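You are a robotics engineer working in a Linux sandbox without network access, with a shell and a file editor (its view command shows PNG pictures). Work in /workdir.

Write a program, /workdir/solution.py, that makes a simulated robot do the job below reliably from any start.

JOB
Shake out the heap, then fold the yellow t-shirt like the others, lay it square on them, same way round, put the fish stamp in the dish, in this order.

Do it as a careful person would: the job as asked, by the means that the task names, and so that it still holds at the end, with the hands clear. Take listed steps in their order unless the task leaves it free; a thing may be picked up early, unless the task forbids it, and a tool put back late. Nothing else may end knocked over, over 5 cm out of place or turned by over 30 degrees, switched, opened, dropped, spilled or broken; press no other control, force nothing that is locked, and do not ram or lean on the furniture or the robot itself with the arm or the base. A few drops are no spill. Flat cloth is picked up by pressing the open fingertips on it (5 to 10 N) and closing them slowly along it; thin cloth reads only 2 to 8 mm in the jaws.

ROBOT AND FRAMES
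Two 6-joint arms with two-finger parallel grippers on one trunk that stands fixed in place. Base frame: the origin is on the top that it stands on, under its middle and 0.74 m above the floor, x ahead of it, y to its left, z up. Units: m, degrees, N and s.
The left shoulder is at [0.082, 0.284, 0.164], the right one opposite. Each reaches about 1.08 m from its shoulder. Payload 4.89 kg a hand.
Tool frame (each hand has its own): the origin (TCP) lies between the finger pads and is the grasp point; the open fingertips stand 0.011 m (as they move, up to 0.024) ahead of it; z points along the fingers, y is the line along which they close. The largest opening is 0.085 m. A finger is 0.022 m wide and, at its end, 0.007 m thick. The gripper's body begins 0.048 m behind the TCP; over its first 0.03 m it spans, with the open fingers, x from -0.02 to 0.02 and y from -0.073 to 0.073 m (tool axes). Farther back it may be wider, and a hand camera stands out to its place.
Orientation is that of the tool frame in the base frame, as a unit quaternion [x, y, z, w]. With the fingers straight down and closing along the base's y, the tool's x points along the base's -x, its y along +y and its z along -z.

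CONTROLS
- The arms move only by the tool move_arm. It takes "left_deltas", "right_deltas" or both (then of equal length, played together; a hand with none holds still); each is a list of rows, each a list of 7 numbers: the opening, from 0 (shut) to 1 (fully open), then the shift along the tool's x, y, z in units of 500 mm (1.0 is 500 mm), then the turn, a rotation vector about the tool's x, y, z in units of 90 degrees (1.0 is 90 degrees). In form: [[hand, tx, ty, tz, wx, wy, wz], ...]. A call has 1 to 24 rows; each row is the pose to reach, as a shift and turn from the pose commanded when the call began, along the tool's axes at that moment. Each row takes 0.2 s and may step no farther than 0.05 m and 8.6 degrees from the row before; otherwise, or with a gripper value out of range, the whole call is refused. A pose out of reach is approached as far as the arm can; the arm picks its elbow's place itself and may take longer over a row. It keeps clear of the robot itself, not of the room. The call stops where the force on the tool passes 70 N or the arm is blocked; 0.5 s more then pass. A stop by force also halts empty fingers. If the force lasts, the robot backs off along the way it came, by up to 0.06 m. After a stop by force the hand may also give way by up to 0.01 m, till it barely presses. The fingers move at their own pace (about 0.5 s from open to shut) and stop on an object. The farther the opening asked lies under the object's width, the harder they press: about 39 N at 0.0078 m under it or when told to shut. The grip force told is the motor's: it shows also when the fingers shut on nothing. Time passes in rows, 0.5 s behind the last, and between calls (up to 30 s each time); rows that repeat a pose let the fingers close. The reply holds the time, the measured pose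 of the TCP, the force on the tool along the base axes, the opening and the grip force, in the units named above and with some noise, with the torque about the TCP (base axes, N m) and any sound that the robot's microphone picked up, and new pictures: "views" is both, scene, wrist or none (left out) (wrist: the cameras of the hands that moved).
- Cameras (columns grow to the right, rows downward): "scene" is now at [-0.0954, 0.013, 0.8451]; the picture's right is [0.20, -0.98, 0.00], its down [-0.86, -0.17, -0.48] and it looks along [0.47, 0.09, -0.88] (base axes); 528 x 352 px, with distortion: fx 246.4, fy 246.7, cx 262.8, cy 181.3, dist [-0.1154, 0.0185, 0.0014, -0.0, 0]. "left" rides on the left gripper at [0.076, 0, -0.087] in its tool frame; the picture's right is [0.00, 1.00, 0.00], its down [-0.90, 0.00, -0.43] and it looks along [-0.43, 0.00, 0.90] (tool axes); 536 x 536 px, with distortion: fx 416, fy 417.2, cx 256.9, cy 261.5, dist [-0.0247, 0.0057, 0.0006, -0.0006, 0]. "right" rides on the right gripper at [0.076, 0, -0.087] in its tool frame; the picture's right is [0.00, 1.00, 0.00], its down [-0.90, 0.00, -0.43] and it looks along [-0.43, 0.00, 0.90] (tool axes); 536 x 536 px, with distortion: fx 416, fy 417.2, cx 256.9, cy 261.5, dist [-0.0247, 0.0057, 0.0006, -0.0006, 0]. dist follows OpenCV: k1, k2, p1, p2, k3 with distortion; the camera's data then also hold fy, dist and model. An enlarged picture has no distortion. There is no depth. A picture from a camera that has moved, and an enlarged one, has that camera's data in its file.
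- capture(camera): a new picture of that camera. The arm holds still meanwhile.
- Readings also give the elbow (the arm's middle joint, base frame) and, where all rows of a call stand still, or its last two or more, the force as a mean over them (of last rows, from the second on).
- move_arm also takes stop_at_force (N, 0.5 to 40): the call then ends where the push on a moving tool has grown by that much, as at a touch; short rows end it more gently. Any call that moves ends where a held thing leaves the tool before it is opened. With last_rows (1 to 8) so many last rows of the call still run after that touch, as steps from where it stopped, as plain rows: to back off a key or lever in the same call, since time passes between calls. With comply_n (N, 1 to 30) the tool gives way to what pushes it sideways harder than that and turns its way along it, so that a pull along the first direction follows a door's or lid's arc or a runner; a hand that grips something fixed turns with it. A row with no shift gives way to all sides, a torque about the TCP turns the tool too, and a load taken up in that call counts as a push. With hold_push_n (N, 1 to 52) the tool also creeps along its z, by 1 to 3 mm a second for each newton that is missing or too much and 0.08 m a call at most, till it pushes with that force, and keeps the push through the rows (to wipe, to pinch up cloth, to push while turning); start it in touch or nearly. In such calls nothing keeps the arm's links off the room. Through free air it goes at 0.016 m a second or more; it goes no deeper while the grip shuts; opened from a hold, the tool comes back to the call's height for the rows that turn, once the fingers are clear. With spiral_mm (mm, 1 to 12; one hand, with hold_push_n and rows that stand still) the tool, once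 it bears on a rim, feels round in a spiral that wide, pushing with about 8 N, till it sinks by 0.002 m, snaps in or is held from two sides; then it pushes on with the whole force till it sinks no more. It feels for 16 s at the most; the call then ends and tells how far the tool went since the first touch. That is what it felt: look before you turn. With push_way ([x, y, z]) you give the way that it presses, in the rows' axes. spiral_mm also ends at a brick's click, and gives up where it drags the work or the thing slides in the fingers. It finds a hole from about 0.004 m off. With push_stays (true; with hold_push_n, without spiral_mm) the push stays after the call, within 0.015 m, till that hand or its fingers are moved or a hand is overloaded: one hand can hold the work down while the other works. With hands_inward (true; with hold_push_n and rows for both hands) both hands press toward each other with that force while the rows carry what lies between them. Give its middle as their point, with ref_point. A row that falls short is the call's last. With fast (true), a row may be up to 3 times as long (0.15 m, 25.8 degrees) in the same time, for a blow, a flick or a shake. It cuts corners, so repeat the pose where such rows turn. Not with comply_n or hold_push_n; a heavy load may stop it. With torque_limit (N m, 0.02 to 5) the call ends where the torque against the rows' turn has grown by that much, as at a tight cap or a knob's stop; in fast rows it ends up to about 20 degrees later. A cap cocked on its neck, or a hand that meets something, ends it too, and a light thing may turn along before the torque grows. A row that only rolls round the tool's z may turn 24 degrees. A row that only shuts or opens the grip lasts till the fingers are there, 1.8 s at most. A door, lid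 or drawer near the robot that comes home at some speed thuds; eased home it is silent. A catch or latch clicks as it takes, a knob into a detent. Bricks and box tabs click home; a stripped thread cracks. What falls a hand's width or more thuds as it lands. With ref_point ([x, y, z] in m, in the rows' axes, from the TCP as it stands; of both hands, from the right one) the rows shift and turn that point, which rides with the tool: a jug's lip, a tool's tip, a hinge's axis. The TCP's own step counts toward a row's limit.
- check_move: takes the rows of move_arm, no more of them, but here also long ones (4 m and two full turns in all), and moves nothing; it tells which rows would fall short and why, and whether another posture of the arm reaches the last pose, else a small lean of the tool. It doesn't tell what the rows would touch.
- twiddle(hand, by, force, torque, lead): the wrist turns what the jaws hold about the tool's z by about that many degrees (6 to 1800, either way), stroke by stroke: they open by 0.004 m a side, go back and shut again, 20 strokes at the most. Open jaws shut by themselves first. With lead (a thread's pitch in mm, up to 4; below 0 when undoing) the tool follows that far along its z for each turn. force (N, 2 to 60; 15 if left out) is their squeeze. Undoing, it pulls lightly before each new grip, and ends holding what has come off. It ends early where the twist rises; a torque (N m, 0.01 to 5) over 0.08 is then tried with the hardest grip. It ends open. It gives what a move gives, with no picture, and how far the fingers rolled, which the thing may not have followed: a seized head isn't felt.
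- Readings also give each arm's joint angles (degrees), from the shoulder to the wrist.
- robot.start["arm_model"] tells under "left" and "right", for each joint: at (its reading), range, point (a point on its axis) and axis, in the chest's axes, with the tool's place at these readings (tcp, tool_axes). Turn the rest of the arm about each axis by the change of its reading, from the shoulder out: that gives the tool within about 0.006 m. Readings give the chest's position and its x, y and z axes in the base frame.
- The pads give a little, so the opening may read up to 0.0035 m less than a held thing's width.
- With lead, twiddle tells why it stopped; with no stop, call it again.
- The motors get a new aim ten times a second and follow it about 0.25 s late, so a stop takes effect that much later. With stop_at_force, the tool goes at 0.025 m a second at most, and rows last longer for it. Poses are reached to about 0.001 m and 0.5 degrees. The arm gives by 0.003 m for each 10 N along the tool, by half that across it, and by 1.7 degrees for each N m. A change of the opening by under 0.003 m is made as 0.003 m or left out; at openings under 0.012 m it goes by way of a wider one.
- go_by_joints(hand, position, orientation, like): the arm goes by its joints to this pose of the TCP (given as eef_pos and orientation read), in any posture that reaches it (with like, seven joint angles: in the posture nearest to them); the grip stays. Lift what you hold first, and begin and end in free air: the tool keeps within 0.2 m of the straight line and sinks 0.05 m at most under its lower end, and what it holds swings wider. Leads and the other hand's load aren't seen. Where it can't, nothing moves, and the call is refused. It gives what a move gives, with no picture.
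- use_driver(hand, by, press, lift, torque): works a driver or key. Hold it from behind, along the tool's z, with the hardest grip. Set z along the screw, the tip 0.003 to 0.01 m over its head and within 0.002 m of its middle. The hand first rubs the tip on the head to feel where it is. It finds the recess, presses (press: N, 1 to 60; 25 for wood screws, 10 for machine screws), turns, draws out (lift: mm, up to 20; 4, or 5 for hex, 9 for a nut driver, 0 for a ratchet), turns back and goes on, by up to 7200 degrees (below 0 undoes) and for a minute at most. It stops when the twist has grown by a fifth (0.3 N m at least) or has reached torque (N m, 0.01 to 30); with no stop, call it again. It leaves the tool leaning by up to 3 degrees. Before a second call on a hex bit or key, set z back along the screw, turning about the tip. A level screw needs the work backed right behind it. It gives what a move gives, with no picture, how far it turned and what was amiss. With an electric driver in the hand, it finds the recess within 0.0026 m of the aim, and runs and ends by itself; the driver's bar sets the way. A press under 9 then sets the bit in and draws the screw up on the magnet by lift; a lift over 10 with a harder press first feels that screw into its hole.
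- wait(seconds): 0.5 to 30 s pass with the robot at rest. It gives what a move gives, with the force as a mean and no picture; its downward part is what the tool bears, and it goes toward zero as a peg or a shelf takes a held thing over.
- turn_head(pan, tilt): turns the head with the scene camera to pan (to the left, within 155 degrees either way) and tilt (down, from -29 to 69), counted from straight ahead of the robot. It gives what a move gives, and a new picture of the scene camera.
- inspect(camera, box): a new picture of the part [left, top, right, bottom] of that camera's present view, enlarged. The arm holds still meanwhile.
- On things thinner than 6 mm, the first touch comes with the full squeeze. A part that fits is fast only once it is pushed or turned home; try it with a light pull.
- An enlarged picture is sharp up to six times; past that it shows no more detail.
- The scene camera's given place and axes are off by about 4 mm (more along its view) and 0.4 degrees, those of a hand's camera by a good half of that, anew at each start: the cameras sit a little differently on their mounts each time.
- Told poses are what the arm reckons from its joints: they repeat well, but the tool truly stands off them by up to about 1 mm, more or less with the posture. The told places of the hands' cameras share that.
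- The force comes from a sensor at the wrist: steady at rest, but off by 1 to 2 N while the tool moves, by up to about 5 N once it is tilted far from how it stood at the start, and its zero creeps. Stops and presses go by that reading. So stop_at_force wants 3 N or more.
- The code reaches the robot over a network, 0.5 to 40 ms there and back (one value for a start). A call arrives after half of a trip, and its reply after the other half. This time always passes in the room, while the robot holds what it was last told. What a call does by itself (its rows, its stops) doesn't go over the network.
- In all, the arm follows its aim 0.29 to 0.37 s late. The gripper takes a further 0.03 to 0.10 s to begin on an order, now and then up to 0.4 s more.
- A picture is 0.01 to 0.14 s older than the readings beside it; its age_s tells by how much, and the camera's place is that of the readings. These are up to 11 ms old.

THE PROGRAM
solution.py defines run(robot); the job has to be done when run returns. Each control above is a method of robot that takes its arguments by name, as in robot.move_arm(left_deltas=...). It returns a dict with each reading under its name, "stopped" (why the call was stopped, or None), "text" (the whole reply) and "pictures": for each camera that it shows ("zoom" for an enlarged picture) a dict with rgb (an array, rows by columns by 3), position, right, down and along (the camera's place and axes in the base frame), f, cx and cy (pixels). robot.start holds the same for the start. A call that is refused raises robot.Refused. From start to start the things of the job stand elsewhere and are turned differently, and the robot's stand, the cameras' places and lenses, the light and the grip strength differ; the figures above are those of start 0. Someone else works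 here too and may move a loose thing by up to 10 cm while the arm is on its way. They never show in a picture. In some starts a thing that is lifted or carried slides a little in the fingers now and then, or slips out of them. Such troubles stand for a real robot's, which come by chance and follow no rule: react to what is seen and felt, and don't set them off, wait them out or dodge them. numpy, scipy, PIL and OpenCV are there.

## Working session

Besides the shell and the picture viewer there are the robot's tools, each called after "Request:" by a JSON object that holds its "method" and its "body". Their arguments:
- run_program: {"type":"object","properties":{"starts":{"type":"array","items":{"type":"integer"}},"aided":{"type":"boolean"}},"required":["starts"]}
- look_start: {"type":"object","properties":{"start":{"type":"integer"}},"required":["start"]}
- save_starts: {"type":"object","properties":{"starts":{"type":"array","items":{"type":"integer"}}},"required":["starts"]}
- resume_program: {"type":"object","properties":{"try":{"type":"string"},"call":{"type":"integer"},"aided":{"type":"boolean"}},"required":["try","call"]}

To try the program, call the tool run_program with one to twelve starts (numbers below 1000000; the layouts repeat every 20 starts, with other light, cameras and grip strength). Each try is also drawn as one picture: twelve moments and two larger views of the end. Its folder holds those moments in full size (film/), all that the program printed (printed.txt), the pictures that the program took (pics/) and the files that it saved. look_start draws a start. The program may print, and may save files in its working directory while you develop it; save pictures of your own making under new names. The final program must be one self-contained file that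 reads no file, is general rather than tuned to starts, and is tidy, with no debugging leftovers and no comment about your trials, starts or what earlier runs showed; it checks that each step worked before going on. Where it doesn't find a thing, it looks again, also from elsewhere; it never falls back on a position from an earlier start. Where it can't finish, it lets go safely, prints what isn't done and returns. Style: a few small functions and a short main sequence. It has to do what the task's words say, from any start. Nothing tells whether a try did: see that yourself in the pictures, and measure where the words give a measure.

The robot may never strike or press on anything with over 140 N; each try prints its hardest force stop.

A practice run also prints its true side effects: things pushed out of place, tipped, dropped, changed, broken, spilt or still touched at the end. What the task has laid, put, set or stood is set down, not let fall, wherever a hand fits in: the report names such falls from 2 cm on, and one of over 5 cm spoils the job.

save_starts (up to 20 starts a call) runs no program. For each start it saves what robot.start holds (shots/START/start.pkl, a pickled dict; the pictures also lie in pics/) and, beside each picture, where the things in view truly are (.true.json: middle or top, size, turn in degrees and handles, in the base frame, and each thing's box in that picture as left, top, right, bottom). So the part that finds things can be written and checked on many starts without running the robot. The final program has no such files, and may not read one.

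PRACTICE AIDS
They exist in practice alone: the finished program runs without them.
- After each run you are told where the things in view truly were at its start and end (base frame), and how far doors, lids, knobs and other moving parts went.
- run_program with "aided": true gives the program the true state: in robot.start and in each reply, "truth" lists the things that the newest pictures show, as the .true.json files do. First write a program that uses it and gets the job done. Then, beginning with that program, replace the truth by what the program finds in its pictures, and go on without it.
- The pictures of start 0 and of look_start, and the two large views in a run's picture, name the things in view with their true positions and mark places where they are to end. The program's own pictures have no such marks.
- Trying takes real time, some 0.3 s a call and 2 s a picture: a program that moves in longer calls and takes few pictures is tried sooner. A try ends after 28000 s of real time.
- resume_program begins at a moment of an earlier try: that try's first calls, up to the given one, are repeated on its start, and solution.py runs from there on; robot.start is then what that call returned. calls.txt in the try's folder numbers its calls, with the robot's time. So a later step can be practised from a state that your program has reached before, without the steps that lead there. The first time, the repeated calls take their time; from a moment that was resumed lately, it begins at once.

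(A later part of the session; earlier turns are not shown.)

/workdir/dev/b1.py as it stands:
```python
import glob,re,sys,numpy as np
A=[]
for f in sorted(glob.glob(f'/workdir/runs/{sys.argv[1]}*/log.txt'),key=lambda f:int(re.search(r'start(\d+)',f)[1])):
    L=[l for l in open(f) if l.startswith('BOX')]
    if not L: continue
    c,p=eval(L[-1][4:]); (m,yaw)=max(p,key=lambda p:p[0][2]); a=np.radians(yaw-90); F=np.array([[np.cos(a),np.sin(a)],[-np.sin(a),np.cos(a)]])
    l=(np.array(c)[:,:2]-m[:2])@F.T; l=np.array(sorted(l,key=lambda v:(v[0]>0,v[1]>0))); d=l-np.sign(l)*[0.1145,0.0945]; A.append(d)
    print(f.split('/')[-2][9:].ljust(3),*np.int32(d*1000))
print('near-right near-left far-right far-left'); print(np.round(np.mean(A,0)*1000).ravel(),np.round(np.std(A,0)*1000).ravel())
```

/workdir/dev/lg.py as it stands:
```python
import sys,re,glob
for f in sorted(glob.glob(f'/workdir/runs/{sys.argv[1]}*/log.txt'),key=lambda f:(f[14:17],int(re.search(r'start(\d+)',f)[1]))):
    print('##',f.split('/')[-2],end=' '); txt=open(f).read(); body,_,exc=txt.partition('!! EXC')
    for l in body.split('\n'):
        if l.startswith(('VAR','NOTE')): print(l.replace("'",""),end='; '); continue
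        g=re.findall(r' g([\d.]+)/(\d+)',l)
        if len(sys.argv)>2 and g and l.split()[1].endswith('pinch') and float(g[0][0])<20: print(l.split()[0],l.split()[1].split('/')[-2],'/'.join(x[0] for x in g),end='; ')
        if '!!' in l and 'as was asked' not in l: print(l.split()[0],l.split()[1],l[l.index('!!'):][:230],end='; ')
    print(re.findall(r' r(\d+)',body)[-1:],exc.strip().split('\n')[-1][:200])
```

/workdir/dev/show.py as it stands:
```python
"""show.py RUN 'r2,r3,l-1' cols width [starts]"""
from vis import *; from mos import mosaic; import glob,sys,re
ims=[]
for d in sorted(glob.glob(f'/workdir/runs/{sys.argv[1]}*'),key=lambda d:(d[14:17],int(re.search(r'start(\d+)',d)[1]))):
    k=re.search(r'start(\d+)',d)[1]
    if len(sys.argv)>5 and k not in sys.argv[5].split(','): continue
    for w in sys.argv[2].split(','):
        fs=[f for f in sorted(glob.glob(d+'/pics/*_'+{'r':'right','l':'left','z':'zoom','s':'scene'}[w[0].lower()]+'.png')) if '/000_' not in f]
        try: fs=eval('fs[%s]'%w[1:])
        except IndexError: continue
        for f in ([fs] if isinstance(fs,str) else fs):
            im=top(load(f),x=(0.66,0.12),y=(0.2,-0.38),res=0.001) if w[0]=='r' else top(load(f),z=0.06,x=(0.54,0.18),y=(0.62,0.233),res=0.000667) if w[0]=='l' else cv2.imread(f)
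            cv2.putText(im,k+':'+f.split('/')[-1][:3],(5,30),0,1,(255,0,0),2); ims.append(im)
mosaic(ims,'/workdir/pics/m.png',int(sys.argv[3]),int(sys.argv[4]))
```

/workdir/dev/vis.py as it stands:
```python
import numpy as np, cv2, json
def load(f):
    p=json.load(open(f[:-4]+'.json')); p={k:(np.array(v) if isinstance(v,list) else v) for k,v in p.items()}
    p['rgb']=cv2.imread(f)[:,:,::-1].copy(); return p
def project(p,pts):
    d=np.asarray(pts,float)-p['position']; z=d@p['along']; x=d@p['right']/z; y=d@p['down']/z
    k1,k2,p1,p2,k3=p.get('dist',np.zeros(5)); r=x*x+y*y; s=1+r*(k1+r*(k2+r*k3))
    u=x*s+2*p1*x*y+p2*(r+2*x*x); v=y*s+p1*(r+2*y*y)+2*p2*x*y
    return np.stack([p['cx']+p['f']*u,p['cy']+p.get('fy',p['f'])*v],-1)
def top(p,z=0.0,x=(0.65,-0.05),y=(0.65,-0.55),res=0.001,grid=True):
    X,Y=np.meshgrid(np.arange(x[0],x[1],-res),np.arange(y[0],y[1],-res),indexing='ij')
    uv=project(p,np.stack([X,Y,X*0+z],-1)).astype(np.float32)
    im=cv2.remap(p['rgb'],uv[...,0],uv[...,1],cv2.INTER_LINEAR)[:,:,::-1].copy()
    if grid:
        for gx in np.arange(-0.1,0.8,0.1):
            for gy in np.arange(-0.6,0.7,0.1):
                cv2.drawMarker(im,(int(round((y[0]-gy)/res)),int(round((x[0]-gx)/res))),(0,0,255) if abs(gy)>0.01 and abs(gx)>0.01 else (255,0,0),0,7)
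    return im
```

```bash
cd /workdir; cp dev/sol_032.py solution.py; python3 dev/lg.py 033 p; python3 dev/prof.py 033; python3 dev/b1.py 033; python3 dev/meas.py 033
```

```text
## 033_start116 VAR -1 {}; 6 take 5.2/7.8; 7 take 3.0/5.9; 8 take 3.0/4.4; 19 take 6.7/1.9; 20 take 1.9/1.9; 21 take 1.9/1.9; NOTE [435 314 306 476]; 33 fold_over 1.5/6.3; 34 fold_over 1.5/4.8; 35 fold_over 1.5/3.7; NOTE [435 256 250 328]; 41 fold_over 5.9/2.2; 42 fold_over 3.7/2.2; 43 fold_over 4.1/2.2; NOTE [432 180 174 188]; 49 fold_over 1.9/5.9; 50 fold_over 1.9/4.1; 51 fold_over 1.9/3.3; NOTE [228 182 198 198]; 59 stack 6.7/8.1; NOTE pull [12 -8]; NOTE pull [-3 -4]; NOTE off [  4 -10   8  -4]; ['2046'] 
## 033_start117 VAR -1 {}; 6 take 2.3/6.6; 7 take 2.3/5.5; 8 take 2.3/4.3; 19 take 2.0/1.6; NOTE [441 314 316 457]; 31 fold_over 2.3/6.6; 32 fold_over 2.3/5.1; 33 fold_over 2.3/3.9; NOTE [440 256 254 330]; 39 fold_over 2.3/2.7; NOTE [434 180 174 184]; 45 fold_over 5.5/5.1; 46 fold_over 4.3/2.0; 47 fold_over 4.3/2.0; NOTE [227 178 190 191]; 54 stack 7.0/8.2; NOTE pull [14  0]; NOTE pull [-1  2]; NOTE off [8 1 8 3]; ['1939'] 
## 033_start118 VAR -1 {}; 6 take 2.8/3.5; 17 take 2.1/1.8; NOTE [439 316 310 456]; 29 fold_over 2.1/2.1; NOTE [439 260 258 338]; 35 fold_over 2.4/3.5; NOTE [435 184 176 189]; 41 fold_over 2.8/3.2; NOTE [227 182 186 190]; 48 stack 6.6/8.0; NOTE pull [ 16 -11]; NOTE pull [ 2 -6]; NOTE off [12 -4 16 -1]; ['1789'] 
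## 033_start120 VAR -1 {}; 6 take 6.1/7.2; 7 take 5.2/5.2; 8 take 4.1/4.1; 19 take 2.3/1.7; NOTE [443 322 324 424]; 30 fold_over 2.0/2.3; NOTE [439 254 252 310]; 36 fold_over 2.3/6.4; 37 fold_over 2.3/5.5; 38 fold_over 2.3/4.1; NOTE [439 178 174 191]; 44 fold_over 3.2/5.5; 45 fold_over 3.2/4.9; 46 fold_over 3.2/4.1; NOTE [221 184 184 189]; 53 stack 7.5/8.7; NOTE pull [11  1]; NOTE pull [-3  3]; NOTE off [10  5 -2  4]; ['1904'] 
## 033_start122 VAR -1 {}; 6 take 6.5/6.8; 7 take 4.9/4.9; 8 take 3.6/3.6; 19 take 1.6/1.6; NOTE [442 316 318 420]; 31 fold_over 2.0/2.3; NOTE [439 256 248 330]; 37 fold_over 5.6/5.2; 38 fold_over 4.9/2.3; 39 fold_over 4.9/2.3; NOTE [434 184 176 188]; 45 fold_over 3.2/6.5; 46 fold_over 3.2/3.6; 47 fold_over 3.2/3.6; NOTE [222 180 188 189]; 54 stack 7.9/7.6; NOTE pull [ 20 -10]; NOTE pull [-1 -6]; NOTE off [ 9 -6 10 -2]; ['1976'] 
## 033_start1000 VAR -1 {}; 6 take 5.5/2.4; 7 take 3.6/2.4; 8 take 3.6/2.4; 19 take 4.1/2.9; 20 take 4.1/2.9; 21 take 3.6/2.9; NOTE [436 320 318 400]; 32 fold_over 2.4/5.5; 33 fold_over 2.4/5.3; 34 fold_over 2.4/4.1; NOTE [436 242 234 284]; 40 fold_over 1.9/2.9; NOTE [439 186 180 189]; 46 fold_over 5.5/1.7; 47 fold_over 4.3/1.7; 48 fold_over 3.6/1.7; NOTE [227 182 186 190]; 55 stack 7.2/7.2; NOTE pull [11 11]; NOTE pull [-2 10]; NOTE off [8 3 4 0]; ['1927'] 
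## 033_start1003 VAR -1 {}; 6 take 2.5/5.5; 7 take 2.5/4.7; 8 take 2.5/3.5; 19 take 1.5/1.5; NOTE [425 320 312 478]; 31 fold_over 2.5/2.0; NOTE [443 260 266 327]; 37 fold_over 2.5/2.7; NOTE [439 192 196 196]; 43 fold_over 2.5/1.5; NOTE [231 188 192 202]; 50 stack 4.5/7.3; 53 stack 2.7/7.3; 56 stack 2.5/7.3; NOTE ! Starting the shirt again: the cloth does not come into the fingers.; 62 take 4.5/6.5; 63 take 4.5/5.5; 64 take 4.5/4.5; 74 take 5.3/4.7; 75 take 4.5/4.7; 76 take 4.5/4.7; 86 take 6.0/6.5; 87 take 3.5/4.0; 88 take 3.5/4.0; 99 take 2.0/3.5; 100 take 2.0/3.2; 101 take 2.0/2.5; 111 take 3.2/3.5; 112 take 3.2/4.0; 113 take 3.2/2.7; 124 take 0.0/2.7; 127 take 0.0/2.7; 130 shake_out/lay_flat/take/pinch !! stopped in row 7 (left hand): the force on the tool passed its limit at 70 N (the readings are from after the stop); the commanded pose is now the measured one ['stopped in row 7 (left hand): the force on the tool passed its li; NOTE ! Starting the shirt again: the cloth does not come into the fingers.; 136 take 7.3/2.5; 137 take 6.5/2.5; 138 take 5.3/2.5; 149 take 1.5/6.7; 150 take 1.5/3.5; 151 take 1.5/3.5; 161 take 1.5/2.0; NOTE [442 318 310 428]; 172 fold_over 2.5/2.7; NOTE [441 246 240 293]; 178 fold_over 2.5/3.2; NOTE [441 184 176 191]; 184 fold_over 6.0/1.5; 185 fold_over 3.2/1.5; 186 fold_over 1.5/1.5; NOTE [231 188 186 190]; 193 stack 6.5/7.3; NOTE pull [13  0]; NOTE pull [-1  0]; NOTE off [11 -2  8  0]; ['4309'] 
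## 033_start1006 VAR -1 {}; 6 take 5.6/5.9; 7 take 3.6/5.3; 8 take 3.6/4.0; 19 take 2.0/2.0; 20 take 4.0/2.0; 21 take 2.0/2.0; NOTE [437 314 310 475]; 33 fold_over 5.3/5.3; 34 fold_over 3.6/4.3; 35 fold_over 3.6/4.0; NOTE [436 254 248 328]; 41 fold_over 5.9/6.9; 42 fold_over 3.6/2.6; 43 fold_over 3.6/2.3; NOTE [433 186 178 188]; 49 fold_over 7.3/6.3; 50 fold_over 3.3/3.6; 51 fold_over 2.6/3.6; NOTE [218 178 190 191]; 58 stack 7.3/9.2; NOTE pull [17  2]; NOTE pull [0 4]; NOTE off [ 6  5  5 12]; ['2044'] 
## 033_start1007 VAR -1 {}; 6 take 2.8/6.7; 7 take 2.8/5.3; 8 take 2.8/3.6; 19 take 1.7/1.7; NOTE [435 306 300 376]; 31 fold_over 2.5/3.1; NOTE [430 258 240 294]; 37 fold_over 2.5/6.4; 38 fold_over 2.5/3.6; 39 fold_over 2.5/3.6; NOTE [429 192 170 196]; 45 fold_over 5.6/5.9; 46 fold_over 3.6/3.9; 47 fold_over 2.5/2.5; NOTE [225 188 196 197]; 54 stack 5.9/8.7; NOTE pull [  8 -14]; NOTE pull [ -2 -10]; NOTE off [  9 -11   3   6]; ['2030'] 
## 033_start1009 VAR -1 {}; 6 take 2.9/6.4; 7 take 2.9/4.8; 8 take 2.9/3.5; 19 take 6.4/2.0; 20 take 2.0/2.0; 21 take 2.0/2.0; NOTE [435 312 308 376]; 33 fold_over 2.4/6.4; 34 fold_over 2.4/3.5; 35 fold_over 2.4/3.5; NOTE [433 258 252 284]; 41 fold_over 6.4/7.3; 42 fold_over 4.0/5.3; 43 fold_over 3.5/4.0; NOTE [433 182 174 190]; 49 fold_over 3.3/6.4; 50 fold_over 3.3/3.5; 51 fold_over 3.3/3.5; NOTE [218 182 186 187]; 59 stack 7.3/8.8; NOTE pull [  9 -10]; NOTE pull [-4 -4]; NOTE off [ 7  0  1 -1]; ['2070'] 
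## 033_start1010 VAR -1 {}; 6 take 7.6/2.3; 7 take 6.1/2.3; 8 take 4.4/2.3; 19 take 2.3/5.7; 20 take 2.3/3.6; 21 take 2.3/2.3; NOTE [439 318 318 399]; 32 fold_over 2.3/6.7; 33 fold_over 2.3/4.4; 34 fold_over 2.3/3.6; NOTE [434 250 250 295]; 40 fold_over 2.1/6.7; 41 fold_over 2.1/3.2; 42 fold_over 2.1/2.7; NOTE [435 186 180 188]; 48 fold_over 6.3/7.6; 49 fold_over 3.6/4.8; 50 fold_over 3.6/3.2; NOTE [225 184 184 189]; 57 stack 8.0/6.7; NOTE pull [ 9 14]; NOTE pull [-2 12]; NOTE off [7 4 0 7]; ['2038'] 
## 033_start1011 VAR -1 {}; 6 take 6.4/6.0; 7 take 3.6/5.2; 8 take 3.6/4.0; 19 take 0.0/1.6; 22 take 5.2/1.6; 23 take 4.8/1.6; 24 take 4.4/1.6; NOTE [443 322 320 413]; 35 fold_over 2.0/2.3; NOTE [442 256 248 311]; 41 fold_over 3.6/2.9; NOTE [440 174 168 180]; 48 fold_over 6.4/6.8; 49 fold_over 4.8/4.0; 50 fold_over 3.6/3.6; NOTE [222 174 182 182]; 58 stack 7.2/7.5; NOTE pull [ 13 -14]; NOTE pull [-4 -7]; NOTE off [ 7  2 -2 -2]; ['2043'] 
116    151 -165 |   87   92   97   99   98 | -161 -157 -154 |   89   94   97   95   90 |  -91  -88  -89  -85  -84 |   91   98  101 |  -87  -88  -95 |    4    5    8 |  198
117    152 -167 |   89   93   96   97   96 | -162 -159 -158 |   97   99   96   93   88 |  -75  -79  -84  -87  -86 |   95   97   98 |  -79  -85  -92 |    7   16   14 |  191
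118    155 -165 |   93  101  101  100  100 | -160 -158 -156 |   97  105  101   96   90 |  -75  -75  -82  -88  -88 |   95  101   98 |  -77  -84  -90 |    6   10   13 |  192
120    161 -161 |  103  106  103  101  100 | -153 -153 -152 |  107  108  105   97   92 |  -81  -76  -77  -81  -82 |  105  106   99 |  -77  -80  -85 |    8   13   14 |  192
122    155 -163 |   97  101  105  104  100 | -154 -152 -150 |  105  107  107  102   94 |  -73  -73  -78  -82  -84 |  103  106  106 |  -73  -78  -82 |    9   17   17 |  190
1000   156 -165 |   81   84   87   88   87 | -158 -155 -152 |   79   82   85   84   81 | -103 -101 -102 -103 -102 |   79   81   84 | -101 -103 -102 |    5    6    6 |  191
1003   158 -164 |   93   97   98   96   92 | -153 -150 -150 |   97   99   94   90   86 |  -91  -89  -90  -94  -92 |   97   97   95 |  -89  -89  -93 |    9   13   12 |  192
1006   152 -166 |   94   99   98   97   94 | -158 -157 -156 |   96  101   98   93   86 |  -76  -83  -88  -93  -94 |   94   99   98 |  -76  -85  -92 |   10   11   12 |  192
1007   147 -163 |  102  103  103  100   84 | -157 -158 -158 |   96   99  101   98   82 |  -88  -89  -91  -94  -94 |  100   97   97 |  -86  -93 -101 |    9    3    6 |  203
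1009   151 -161 |   87  101  104  101  100 | -156 -155 -154 |   87  101   98   97   94 |  -87  -85  -84  -85  -82 |   93   97   96 |  -86  -87  -90 |    7    8    7 |  188
1010   156 -162 |   90   91   94   97   98 | -156 -153 -152 |   90   89   90   91   90 |  -94  -93  -94  -95  -92 |   90   91   86 |  -94  -96  -98 |    8    8   10 |  192
1011   160 -161 |  103  104  106  103  100 | -155 -152 -151 |  103  104  104   99   94 |  -72  -70  -73  -76  -75 |  103  103   99 |  -70  -76  -84 |    6    7    7 |  188
      flat | 1: far | 1: near | 2: far | 2: near | half far | half near | collar | width
mean   154 -164 |   93   98   99   99   96 | -157 -155 -153 |   95   99   98   95   89 |  -84  -83  -86  -88  -88 |   95   98   96 |  -83  -87  -92 |    7   10   11 |  192
sd       4    2 |    7    6    5    4    5 |    3    3    3 |    8    7    6    5    4 |   10    9    8    7    7 |    7    6    6 |    9    7    6 |    2    4    4 |    4
116 [17 11] [ 32 -10] [-11 -15] [ -1 -12]
117 [41 -2] [ 20 -18] [-7 13] [-3  1]
118 [38  2] [ 37 -13] [-3 -9] [ 15 -14]
120 [27  5] [23 -4] [-13   2] [-7 -2]
122 [19 18] [38 -6] [ -8 -13] [ 8 -7]
1000 [26  6] [ 15 -15] [-4 -3] [-1 -4]
1003 [27  2] [28 -3] [-7 -7] [  5 -10]
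1006 [40  4] [ 14 -20] [0 9] [-13  14]
1007 [28 -5] [29 -4] [ 1 -7] [-16   2]
1009 [23  5] [ 25 -15] [-11  -1] [-11  -4]
1010 [23 10] [17 -1] [-6  9] [-6 -1]
1011 [25  4] [ 19 -15] [-14   2] [-15  -5]
near-right near-left far-right far-left
[ 28.   5.  25. -11.  -7.  -2.  -4.  -4.] [ 7.  6.  8.  6.  5.  9. 10.  7.]
116 over collar/right/end/left mm [ 0. 15.  9. -1.] print off [-2. -5.] turn -7.1 3 3
117 over collar/right/end/left mm [-3.  2. 10.  7.] print off [-0.  3.] turn -1.3 3 3
118 over collar/right/end/left mm [-4.  8. 17.  4.] print off [ 4. -6.] turn -9.5 3 3
120 over collar/right/end/left mm [-4. -2.  0.  8.] print off [-1.  3.] turn -4.8 3 3
122 over collar/right/end/left mm [-3. 13. 12.  1.] print off [-1. -6.] turn -7.9 3 3
1000 over collar/right/end/left mm [0. 0. 6. 6.] print off [-1. 11.] turn -1.5 3 3
1003 over collar/right/end/left mm [-1.  9.  9.  4.] print off [-3. -0.] turn -4.6 3 3
1006 over collar/right/end/left mm [-0. -1.  7. 18.] print off [2. 4.] turn 1.7 3 3
1007 over collar/right/end/left mm [-2. 15.  7. 14.] print off [ -1. -11.] turn -4.6 3 3
1009 over collar/right/end/left mm [-2.  6.  3.  4.] print off [-3. -5.] turn -5.7 3 3
1010 over collar/right/end/left mm [-2. -2.  2. 12.] print off [-1. 13.] turn -0.8 3 3
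1011 over collar/right/end/left mm [-4. -1.  0.  3.] print off [ -5. -12.] turn -1.0 3 3
```

View /workdir/pics/m.png

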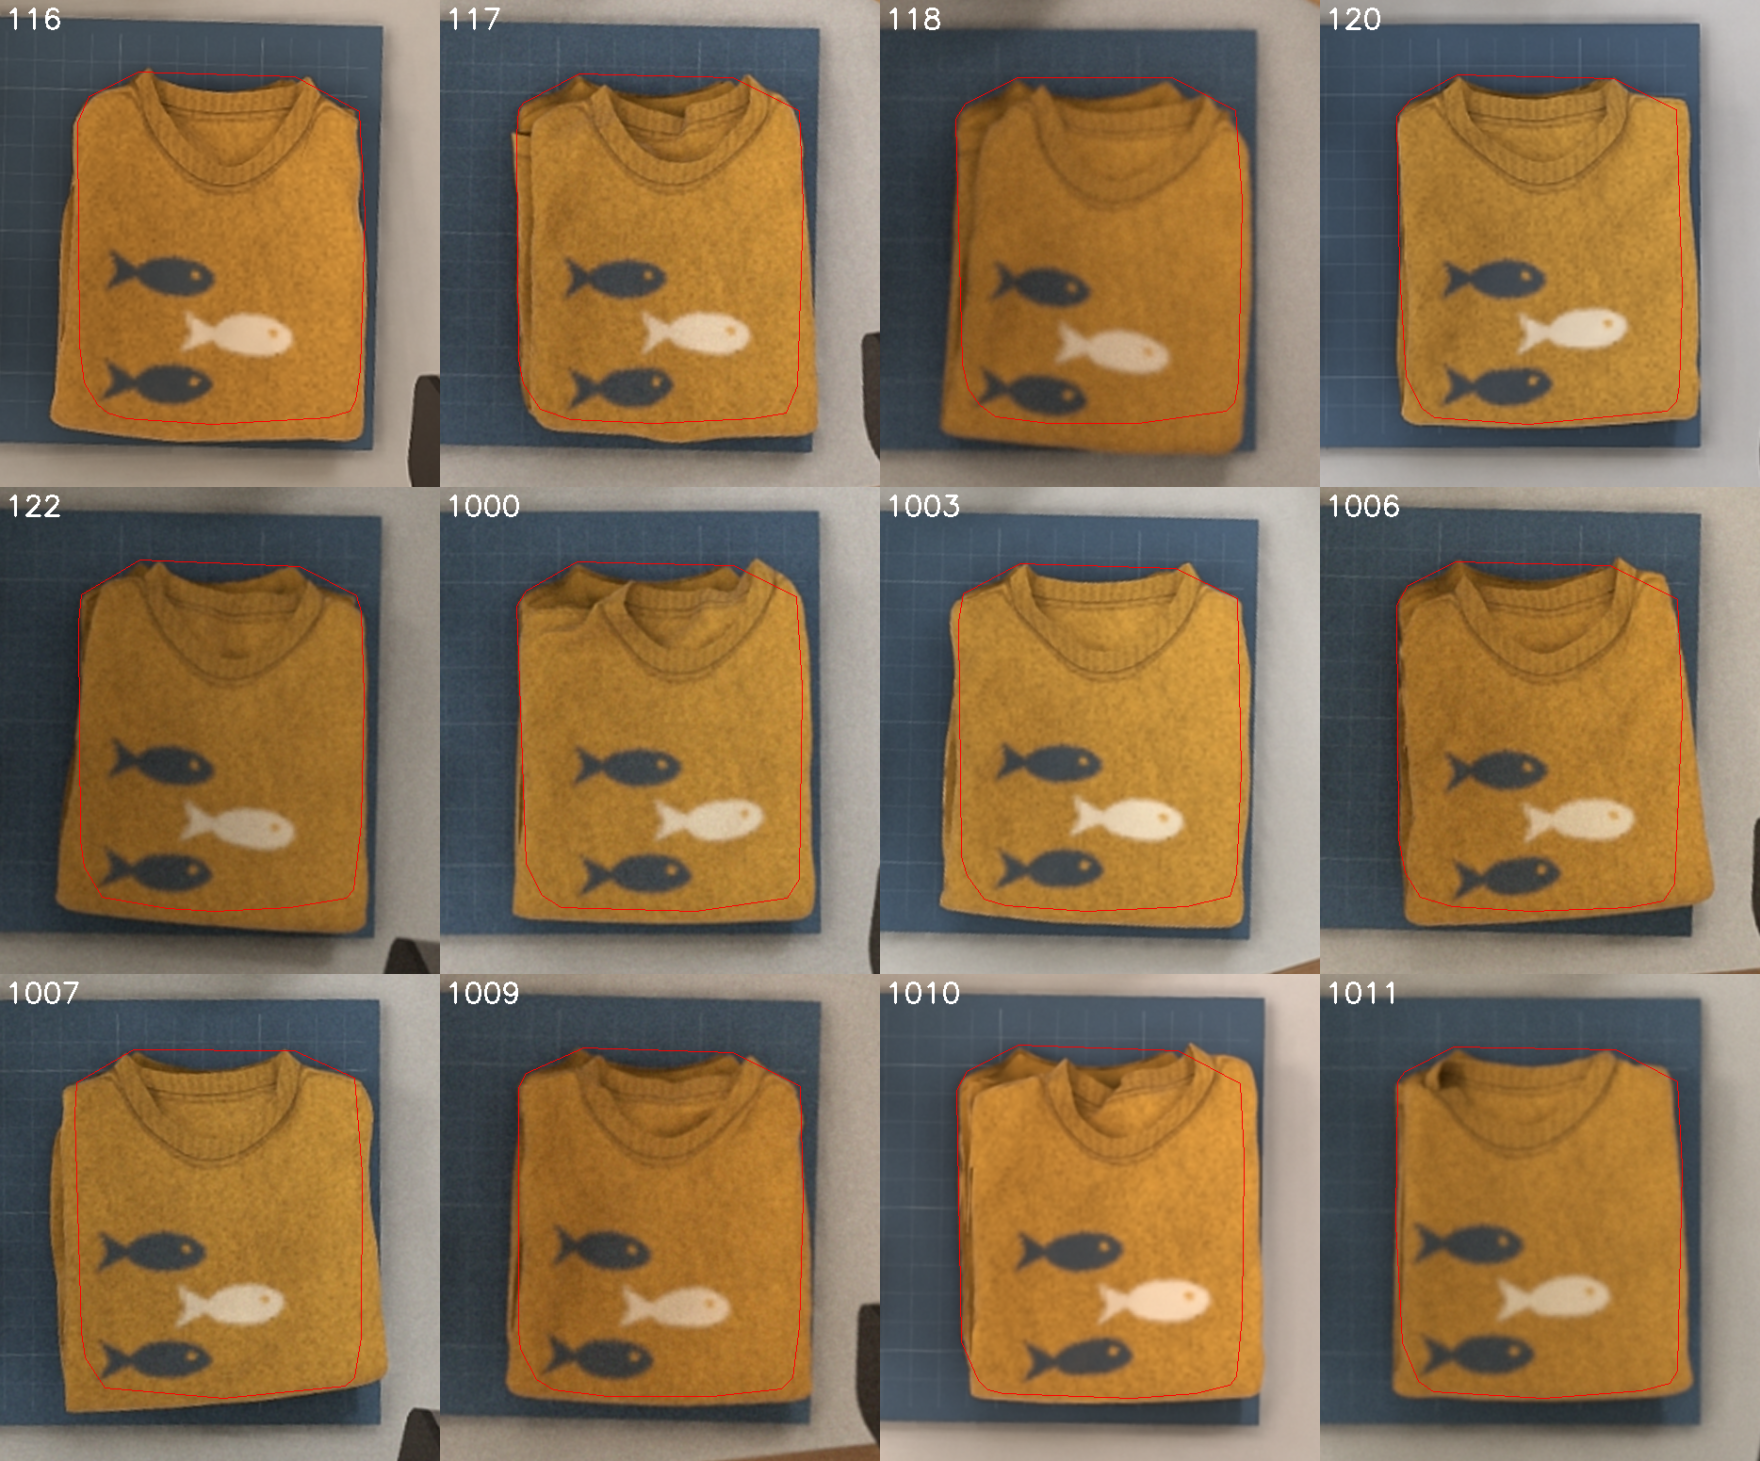

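```bash
cd /workdir; grep -E '^(4[3-9]|5[0-8]|12[0-9]|13[0-3]) ' runs/033_start1003/log.txt | cut -c1-420; python3 dev/show.py 033 'r2:14' 4 460 1003
```

```text
43 fold_in_half/fold_over/pinch  t114.3 r1074 |[0.4553, 0.1065, 0.0274] F[0.6, -1.1, 10.2] g2.5/39 |[0.2843, 0.0976, 0.0286] F[-0.1, 0.3, 7.7] g1.5/37 TRUE [[0.334, 0.101, 0.014], [0.431, 0.114, 0.01], [0.391, -0.23, 0.014], [0.419, -0.212, 0.013]] [0.38, -0.313, 0.002] 0.52 0.032
44 fold_in_half/fold_over  t118.7 r1143 |[0.4626, -0.2642, 0.0417] F[0.5, 0.3, -1.4] g2.5/39 |[0.2982, -0.2724, 0.0441] F[-0.7, -0.2, 0.8] g1.5/37 TRUE [[0.336, -0.254, 0.013], [0.437, -0.256, 0.037], [0.391, -0.232, 0.012], [0.417, -0.216, 0.009]] [0.38, -0.315, 0.002] 0.28 0.044
45 fold_in_half/let_go  t120.8 r1168 |[0.4622, -0.2802, 0.1162] F[1.0, -0.1, -1.3] g29.5/0 |[0.3018, -0.2882, 0.1192] F[-0.8, -1.2, 0.4] g29.5/0 TRUE [[0.335, -0.253, 0.012], [0.433, -0.277, 0.021], [0.391, -0.232, 0.012], [0.418, -0.216, 0.009]] [0.38, -0.315, 0.002] 0.28 0.036
46 check_shape/find_cloth/find_cloth/surveys/stand_clear  t126.3 r1174 |[0.3684, 0.3797, 0.4232] F[1.1, -0.1, -1.1] g85.3/0 |[0.4277, -0.1008, 0.4931] F[-1.3, -1.1, 0.5] g85.3/0 TRUE [[0.335, -0.253, 0.012], [0.433, -0.277, 0.021], [0.391, -0.232, 0.012], [0.418, -0.216, 0.009]] [0.38, -0.315, 0.002] 0.28 0.036
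47 check_shape/find_cloth/find_cloth/surveys capture tNone r1176 TRUE [[0.335, -0.253, 0.012], [0.433, -0.277, 0.021], [0.391, -0.232, 0.012], [0.418, -0.216, 0.009]] [0.38, -0.315, 0.002] 0.28 0.036
48 find_pile/find_pile/find_cloth/find_cloth/surveys capture tNone r1177 TRUE [[0.335, -0.253, 0.012], [0.433, -0.277, 0.021], [0.391, -0.232, 0.012], [0.418, -0.216, 0.009]] [0.38, -0.315, 0.002] 0.28 0.036
49 stack/pinch  t132.1 r1193 |[0.4513, -0.2886, 0.0422] F[-0.2, -0.3, -1.6] g57.5/0 |[0.2997, -0.2891, 0.0452] F[-0.3, -1.0, -0.2] g57.5/0 TRUE [[0.335, -0.253, 0.012], [0.433, -0.277, 0.021], [0.391, -0.232, 0.012], [0.418, -0.216, 0.009]] [0.38, -0.315, 0.002] 0.28 0.036
50 stack/pinch  t135.3 r1290 |[0.4536, -0.2686, 0.0283] F[0.5, -0.8, 13.3] g4.5/40 |[0.3027, -0.2696, 0.0303] F[-0.1, -3.3, 18.3] g7.3/25 TRUE [[0.337, -0.255, 0.006], [0.44, -0.267, 0.017], [0.393, -0.234, 0.012], [0.418, -0.218, 0.01]] [0.385, -0.28, 0.009] 0.24 0.035
51 stack/pinch  t136.8 r1330 |[0.4524, -0.272, 0.0274] F[1.1, 1.8, 3.5] g25.5/0 |[0.3026, -0.2696, 0.0303] F[-0.1, -3.4, 18.6] g7.3/26 TRUE [[0.337, -0.255, 0.006], [0.439, -0.263, 0.018], [0.392, -0.232, 0.012], [0.417, -0.215, 0.01]] [0.381, -0.286, 0.01] 0.25 0.035
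52 stack/pinch  t138.0 r1353 |[0.4517, -0.2885, 0.0427] F[0.5, -0.5, -1.8] g67.3/0 |[0.3026, -0.2696, 0.0303] F[-0.1, -3.3, 19.0] g7.3/26 TRUE [[0.337, -0.255, 0.006], [0.436, -0.27, 0.021], [0.392, -0.233, 0.012], [0.417, -0.216, 0.009]] [0.377, -0.293, 0.007] 0.26 0.035
53 stack/pinch  t140.9 r1409 |[0.4531, -0.2685, 0.0276] F[0.6, -1.1, 11.4] g2.7/40 |[0.3026, -0.2696, 0.0303] F[-0.2, -3.4, 18.1] g7.3/26 TRUE [[0.337, -0.255, 0.006], [0.434, -0.266, 0.013], [0.393, -0.232, 0.012], [0.417, -0.216, 0.01]] [0.381, -0.288, 0.012] 0.25 0.034
54 stack/pinch  t142.4 r1438 |[0.4529, -0.2729, 0.0278] F[0.8, 0.7, 3.4] g26.0/0 |[0.3026, -0.2696, 0.0303] F[-0.1, -3.4, 18.5] g7.3/25 TRUE [[0.337, -0.255, 0.006], [0.435, -0.268, 0.014], [0.392, -0.232, 0.013], [0.417, -0.215, 0.011]] [0.378, -0.29, 0.007] 0.26 0.036
55 stack/pinch  t143.7 r1455 |[0.4511, -0.2886, 0.043] F[0.4, -0.5, -1.6] g77.5/0 |[0.3026, -0.2696, 0.0303] F[-0.3, -3.4, 18.6] g7.3/26 TRUE [[0.337, -0.255, 0.006], [0.434, -0.272, 0.015], [0.392, -0.233, 0.012], [0.418, -0.216, 0.01]] [0.377, -0.292, 0.007] 0.26 0.034
56 stack/pinch  t146.5 r1501 |[0.4532, -0.269, 0.0283] F[0.9, -1.4, 11.7] g2.5/32 |[0.3026, -0.2696, 0.0303] F[-0.1, -3.5, 18.2] g7.3/25 TRUE [[0.337, -0.255, 0.006], [0.429, -0.266, 0.013], [0.392, -0.233, 0.012], [0.417, -0.218, 0.01]] [0.38, -0.29, 0.014] 0.25 0.033
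57 stack/pinch  t147.4 r1516 |[0.453, -0.272, 0.0271] F[1.0, 2.1, 2.8] g26.0/0 |[0.3026, -0.2696, 0.0303] F[-0.1, -3.2, 18.5] g7.3/25 TRUE [[0.337, -0.255, 0.006], [0.43, -0.268, 0.012], [0.392, -0.233, 0.012], [0.417, -0.217, 0.011]] [0.377, -0.293, 0.007] 0.26 0.034
58 put_back/let_go  t149.5 r1541 |[0.4518, -0.2731, 0.1007] F[0.2, 0.1, -1.0] g30.0/0 |[0.3012, -0.268, 0.0991] F[-0.3, -0.3, 0.1] g30.0/0 TRUE [[0.335, -0.249, 0.01], [0.429, -0.268, 0.014], [0.391, -0.228, 0.012], [0.417, -0.213, 0.01]] [0.378, -0.298, 0.002] 0.28 0.032
120 shake_out/spread/draw_in/let_go  t330.2 r2983 |[0.2512, 0.1105, 0.1163] F[1.3, -0.5, -1.3] g30.0/0 |[0.2503, -0.3339, 0.1164] F[-2.3, -1.5, 0.1] g29.5/0 TRUE [[0.353, 0.164, 0.009], [0.47, -0.121, 0.002], [0.245, -0.339, 0.084], [0.389, 0.114, 0.006]] [0.389, -0.145, 0.002] 0.54 0.096
121 shake_out/find_cloth/find_cloth/surveys/stand_clear  t333.5 r3008 |[0.3686, 0.3809, 0.4235] F[0.9, -0.3, -0.9] g85.3/0 |[0.4265, -0.1006, 0.4929] F[-1.2, -1.1, 0.6] g85.3/0 TRUE [[0.354, 0.164, 0.009], [0.47, -0.121, 0.002], [0.277, -0.332, 0.026], [0.389, 0.114, 0.006]] [0.389, -0.145, 0.002] 0.55 0.029
122 shake_out/find_cloth/find_cloth/surveys capture tNone r3010 TRUE [[0.354, 0.164, 0.009], [0.47, -0.121, 0.002], [0.277, -0.332, 0.026], [0.389, 0.114, 0.006]] [0.389, -0.145, 0.002] 0.55 0.029
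123 shake_out/lay_flat/take/pinch  t337.3 r3015 |[0.3627, 0.1563, 0.0434] F[0.1, -0.3, 0.5] g38.0/0 |[0.4626, -0.1149, 0.0437] F[0.5, -0.1, 1.0] g38.0/0 TRUE [[0.354, 0.164, 0.009], [0.47, -0.121, 0.002], [0.277, -0.332, 0.026], [0.389, 0.114, 0.006]] [0.389, -0.145, 0.002] 0.55 0.029
124 shake_out/lay_flat/take/pinch  t345.7 r3123 |[0.3635, 0.1558, 0.0328] F[-6.6, 2.0, 29.8] g0.0/31 |[0.4634, -0.115, 0.0259] F[-2.0, 0.0, 7.5] g2.7/40 TRUE [[0.355, 0.163, 0.006], [0.467, -0.121, 0.004], [0.277, -0.334, 0.025], [0.389, 0.115, 0.005]] [0.391, -0.144, 0.002] 0.55 0.029
125 shake_out/lay_flat/take/pinch  t346.5 r3141 |[0.3643, 0.1563, 0.0295] F[1.0, 0.9, 7.1] g27.5/1 |[0.4634, -0.115, 0.0259] F[-1.9, 0.1, 7.9] g2.7/40 TRUE [[0.354, 0.164, 0.004], [0.467, -0.121, 0.004], [0.277, -0.334, 0.025], [0.389, 0.115, 0.005]] [0.391, -0.144, 0.002] 0.55 0.029
126 shake_out/lay_flat/take/pinch  t347.8 r3162 |[0.3632, 0.1562, 0.0439] F[0.0, -0.2, 0.8] g48.5/0 |[0.4635, -0.115, 0.0258] F[-1.7, -0.2, 8.2] g2.7/40 TRUE [[0.355, 0.164, 0.004], [0.467, -0.122, 0.004], [0.277, -0.334, 0.025], [0.389, 0.115, 0.005]] [0.391, -0.144, 0.002] 0.55 0.029
127 shake_out/lay_flat/take/pinch  t351.1 r3216 |[0.3647, 0.1558, 0.0327] F[-1.9, 0.4, 27.9] g0.0/30 |[0.4633, -0.1149, 0.0259] F[-0.2, -1.3, 7.6] g2.7/40 TRUE [[0.354, 0.164, 0.004], [0.467, -0.121, 0.004], [0.277, -0.334, 0.025], [0.389, 0.115, 0.005]] [0.391, -0.144, 0.002] 0.55 0.029
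128 shake_out/lay_flat/take/pinch  t351.9 r3227 |[0.3649, 0.1557, 0.0292] F[1.2, 1.7, 7.5] g27.5/1 |[0.4633, -0.1149, 0.0259] F[-0.4, -1.2, 7.7] g2.7/40 TRUE [[0.35, 0.159, 0.001], [0.467, -0.121, 0.004], [0.277, -0.334, 0.025], [0.389, 0.115, 0.005]] [0.391, -0.144, 0.002] 0.54 0.029
129 shake_out/lay_flat/take/pinch  t353.2 r3241 |[0.3633, 0.1557, 0.0442] F[0.2, -0.3, 0.7] g58.7/0 |[0.4632, -0.1148, 0.0259] F[-0.6, -1.2, 8.4] g2.7/40 TRUE [[0.353, 0.164, 0.007], [0.466, -0.121, 0.004], [0.277, -0.334, 0.025], [0.389, 0.115, 0.004]] [0.391, -0.144, 0.002] 0.55 0.029
130 shake_out/lay_flat/take/pinch  t355.2 r3268 |[0.37, 0.1569, 0.0316] F[-0.1, -0.3, 0.8] g31.5/0 |[0.4633, -0.1148, 0.0262] F[-0.9, -0.3, 1.9] g2.7/40 TRUE [[0.351, 0.164, 0.006], [0.467, -0.121, 0.004], [0.277, -0.334, 0.025], [0.389, 0.115, 0.004]] [0.391, -0.144, 0.002] 0.55 0.028 !! stopped in row 7 (left hand): the force on the tool passed its limit at 70 N (the readings are from after the stop); the commanded
131 shake_out/lay_flat/take/pinch  t356.0 r3276 |[0.3666, 0.1561, 0.0323] F[6.5, 4.5, 12.9] g26.7/5 |[0.4633, -0.1149, 0.0263] F[-0.9, 0.0, 1.5] g2.7/40 TRUE [[0.35, 0.164, 0.006], [0.466, -0.121, 0.004], [0.277, -0.334, 0.025], [0.389, 0.115, 0.004]] [0.391, -0.144, 0.002] 0.55 0.028
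132 put_back/let_go  t358.1 r3285 |[0.3627, 0.1555, 0.1019] F[0.1, -0.1, 0.2] g29.5/0 |[0.4633, -0.115, 0.1007] F[-0.1, 0.0, -0.2] g29.5/0 TRUE [[0.35, 0.164, 0.006], [0.475, -0.118, 0.002], [0.277, -0.334, 0.025], [0.389, 0.115, 0.005]] [0.391, -0.144, 0.002] 0.55 0.029
133 shake_out/find_cloth/find_cloth/surveys/stand_clear  t361.8 r3290 |[0.3694, 0.3815, 0.422] F[1.1, -0.4, -1.2] g85.3/0 |[0.4274, -0.1013, 0.4958] F[-2.2, -0.8, 0.4] g85.3/0 TRUE [[0.35, 0.164, 0.006], [0.475, -0.118, 0.002], [0.277, -0.334, 0.025], [0.389, 0.115, 0.005]] [0.391, -0.144, 0.002] 0.55 0.029
```

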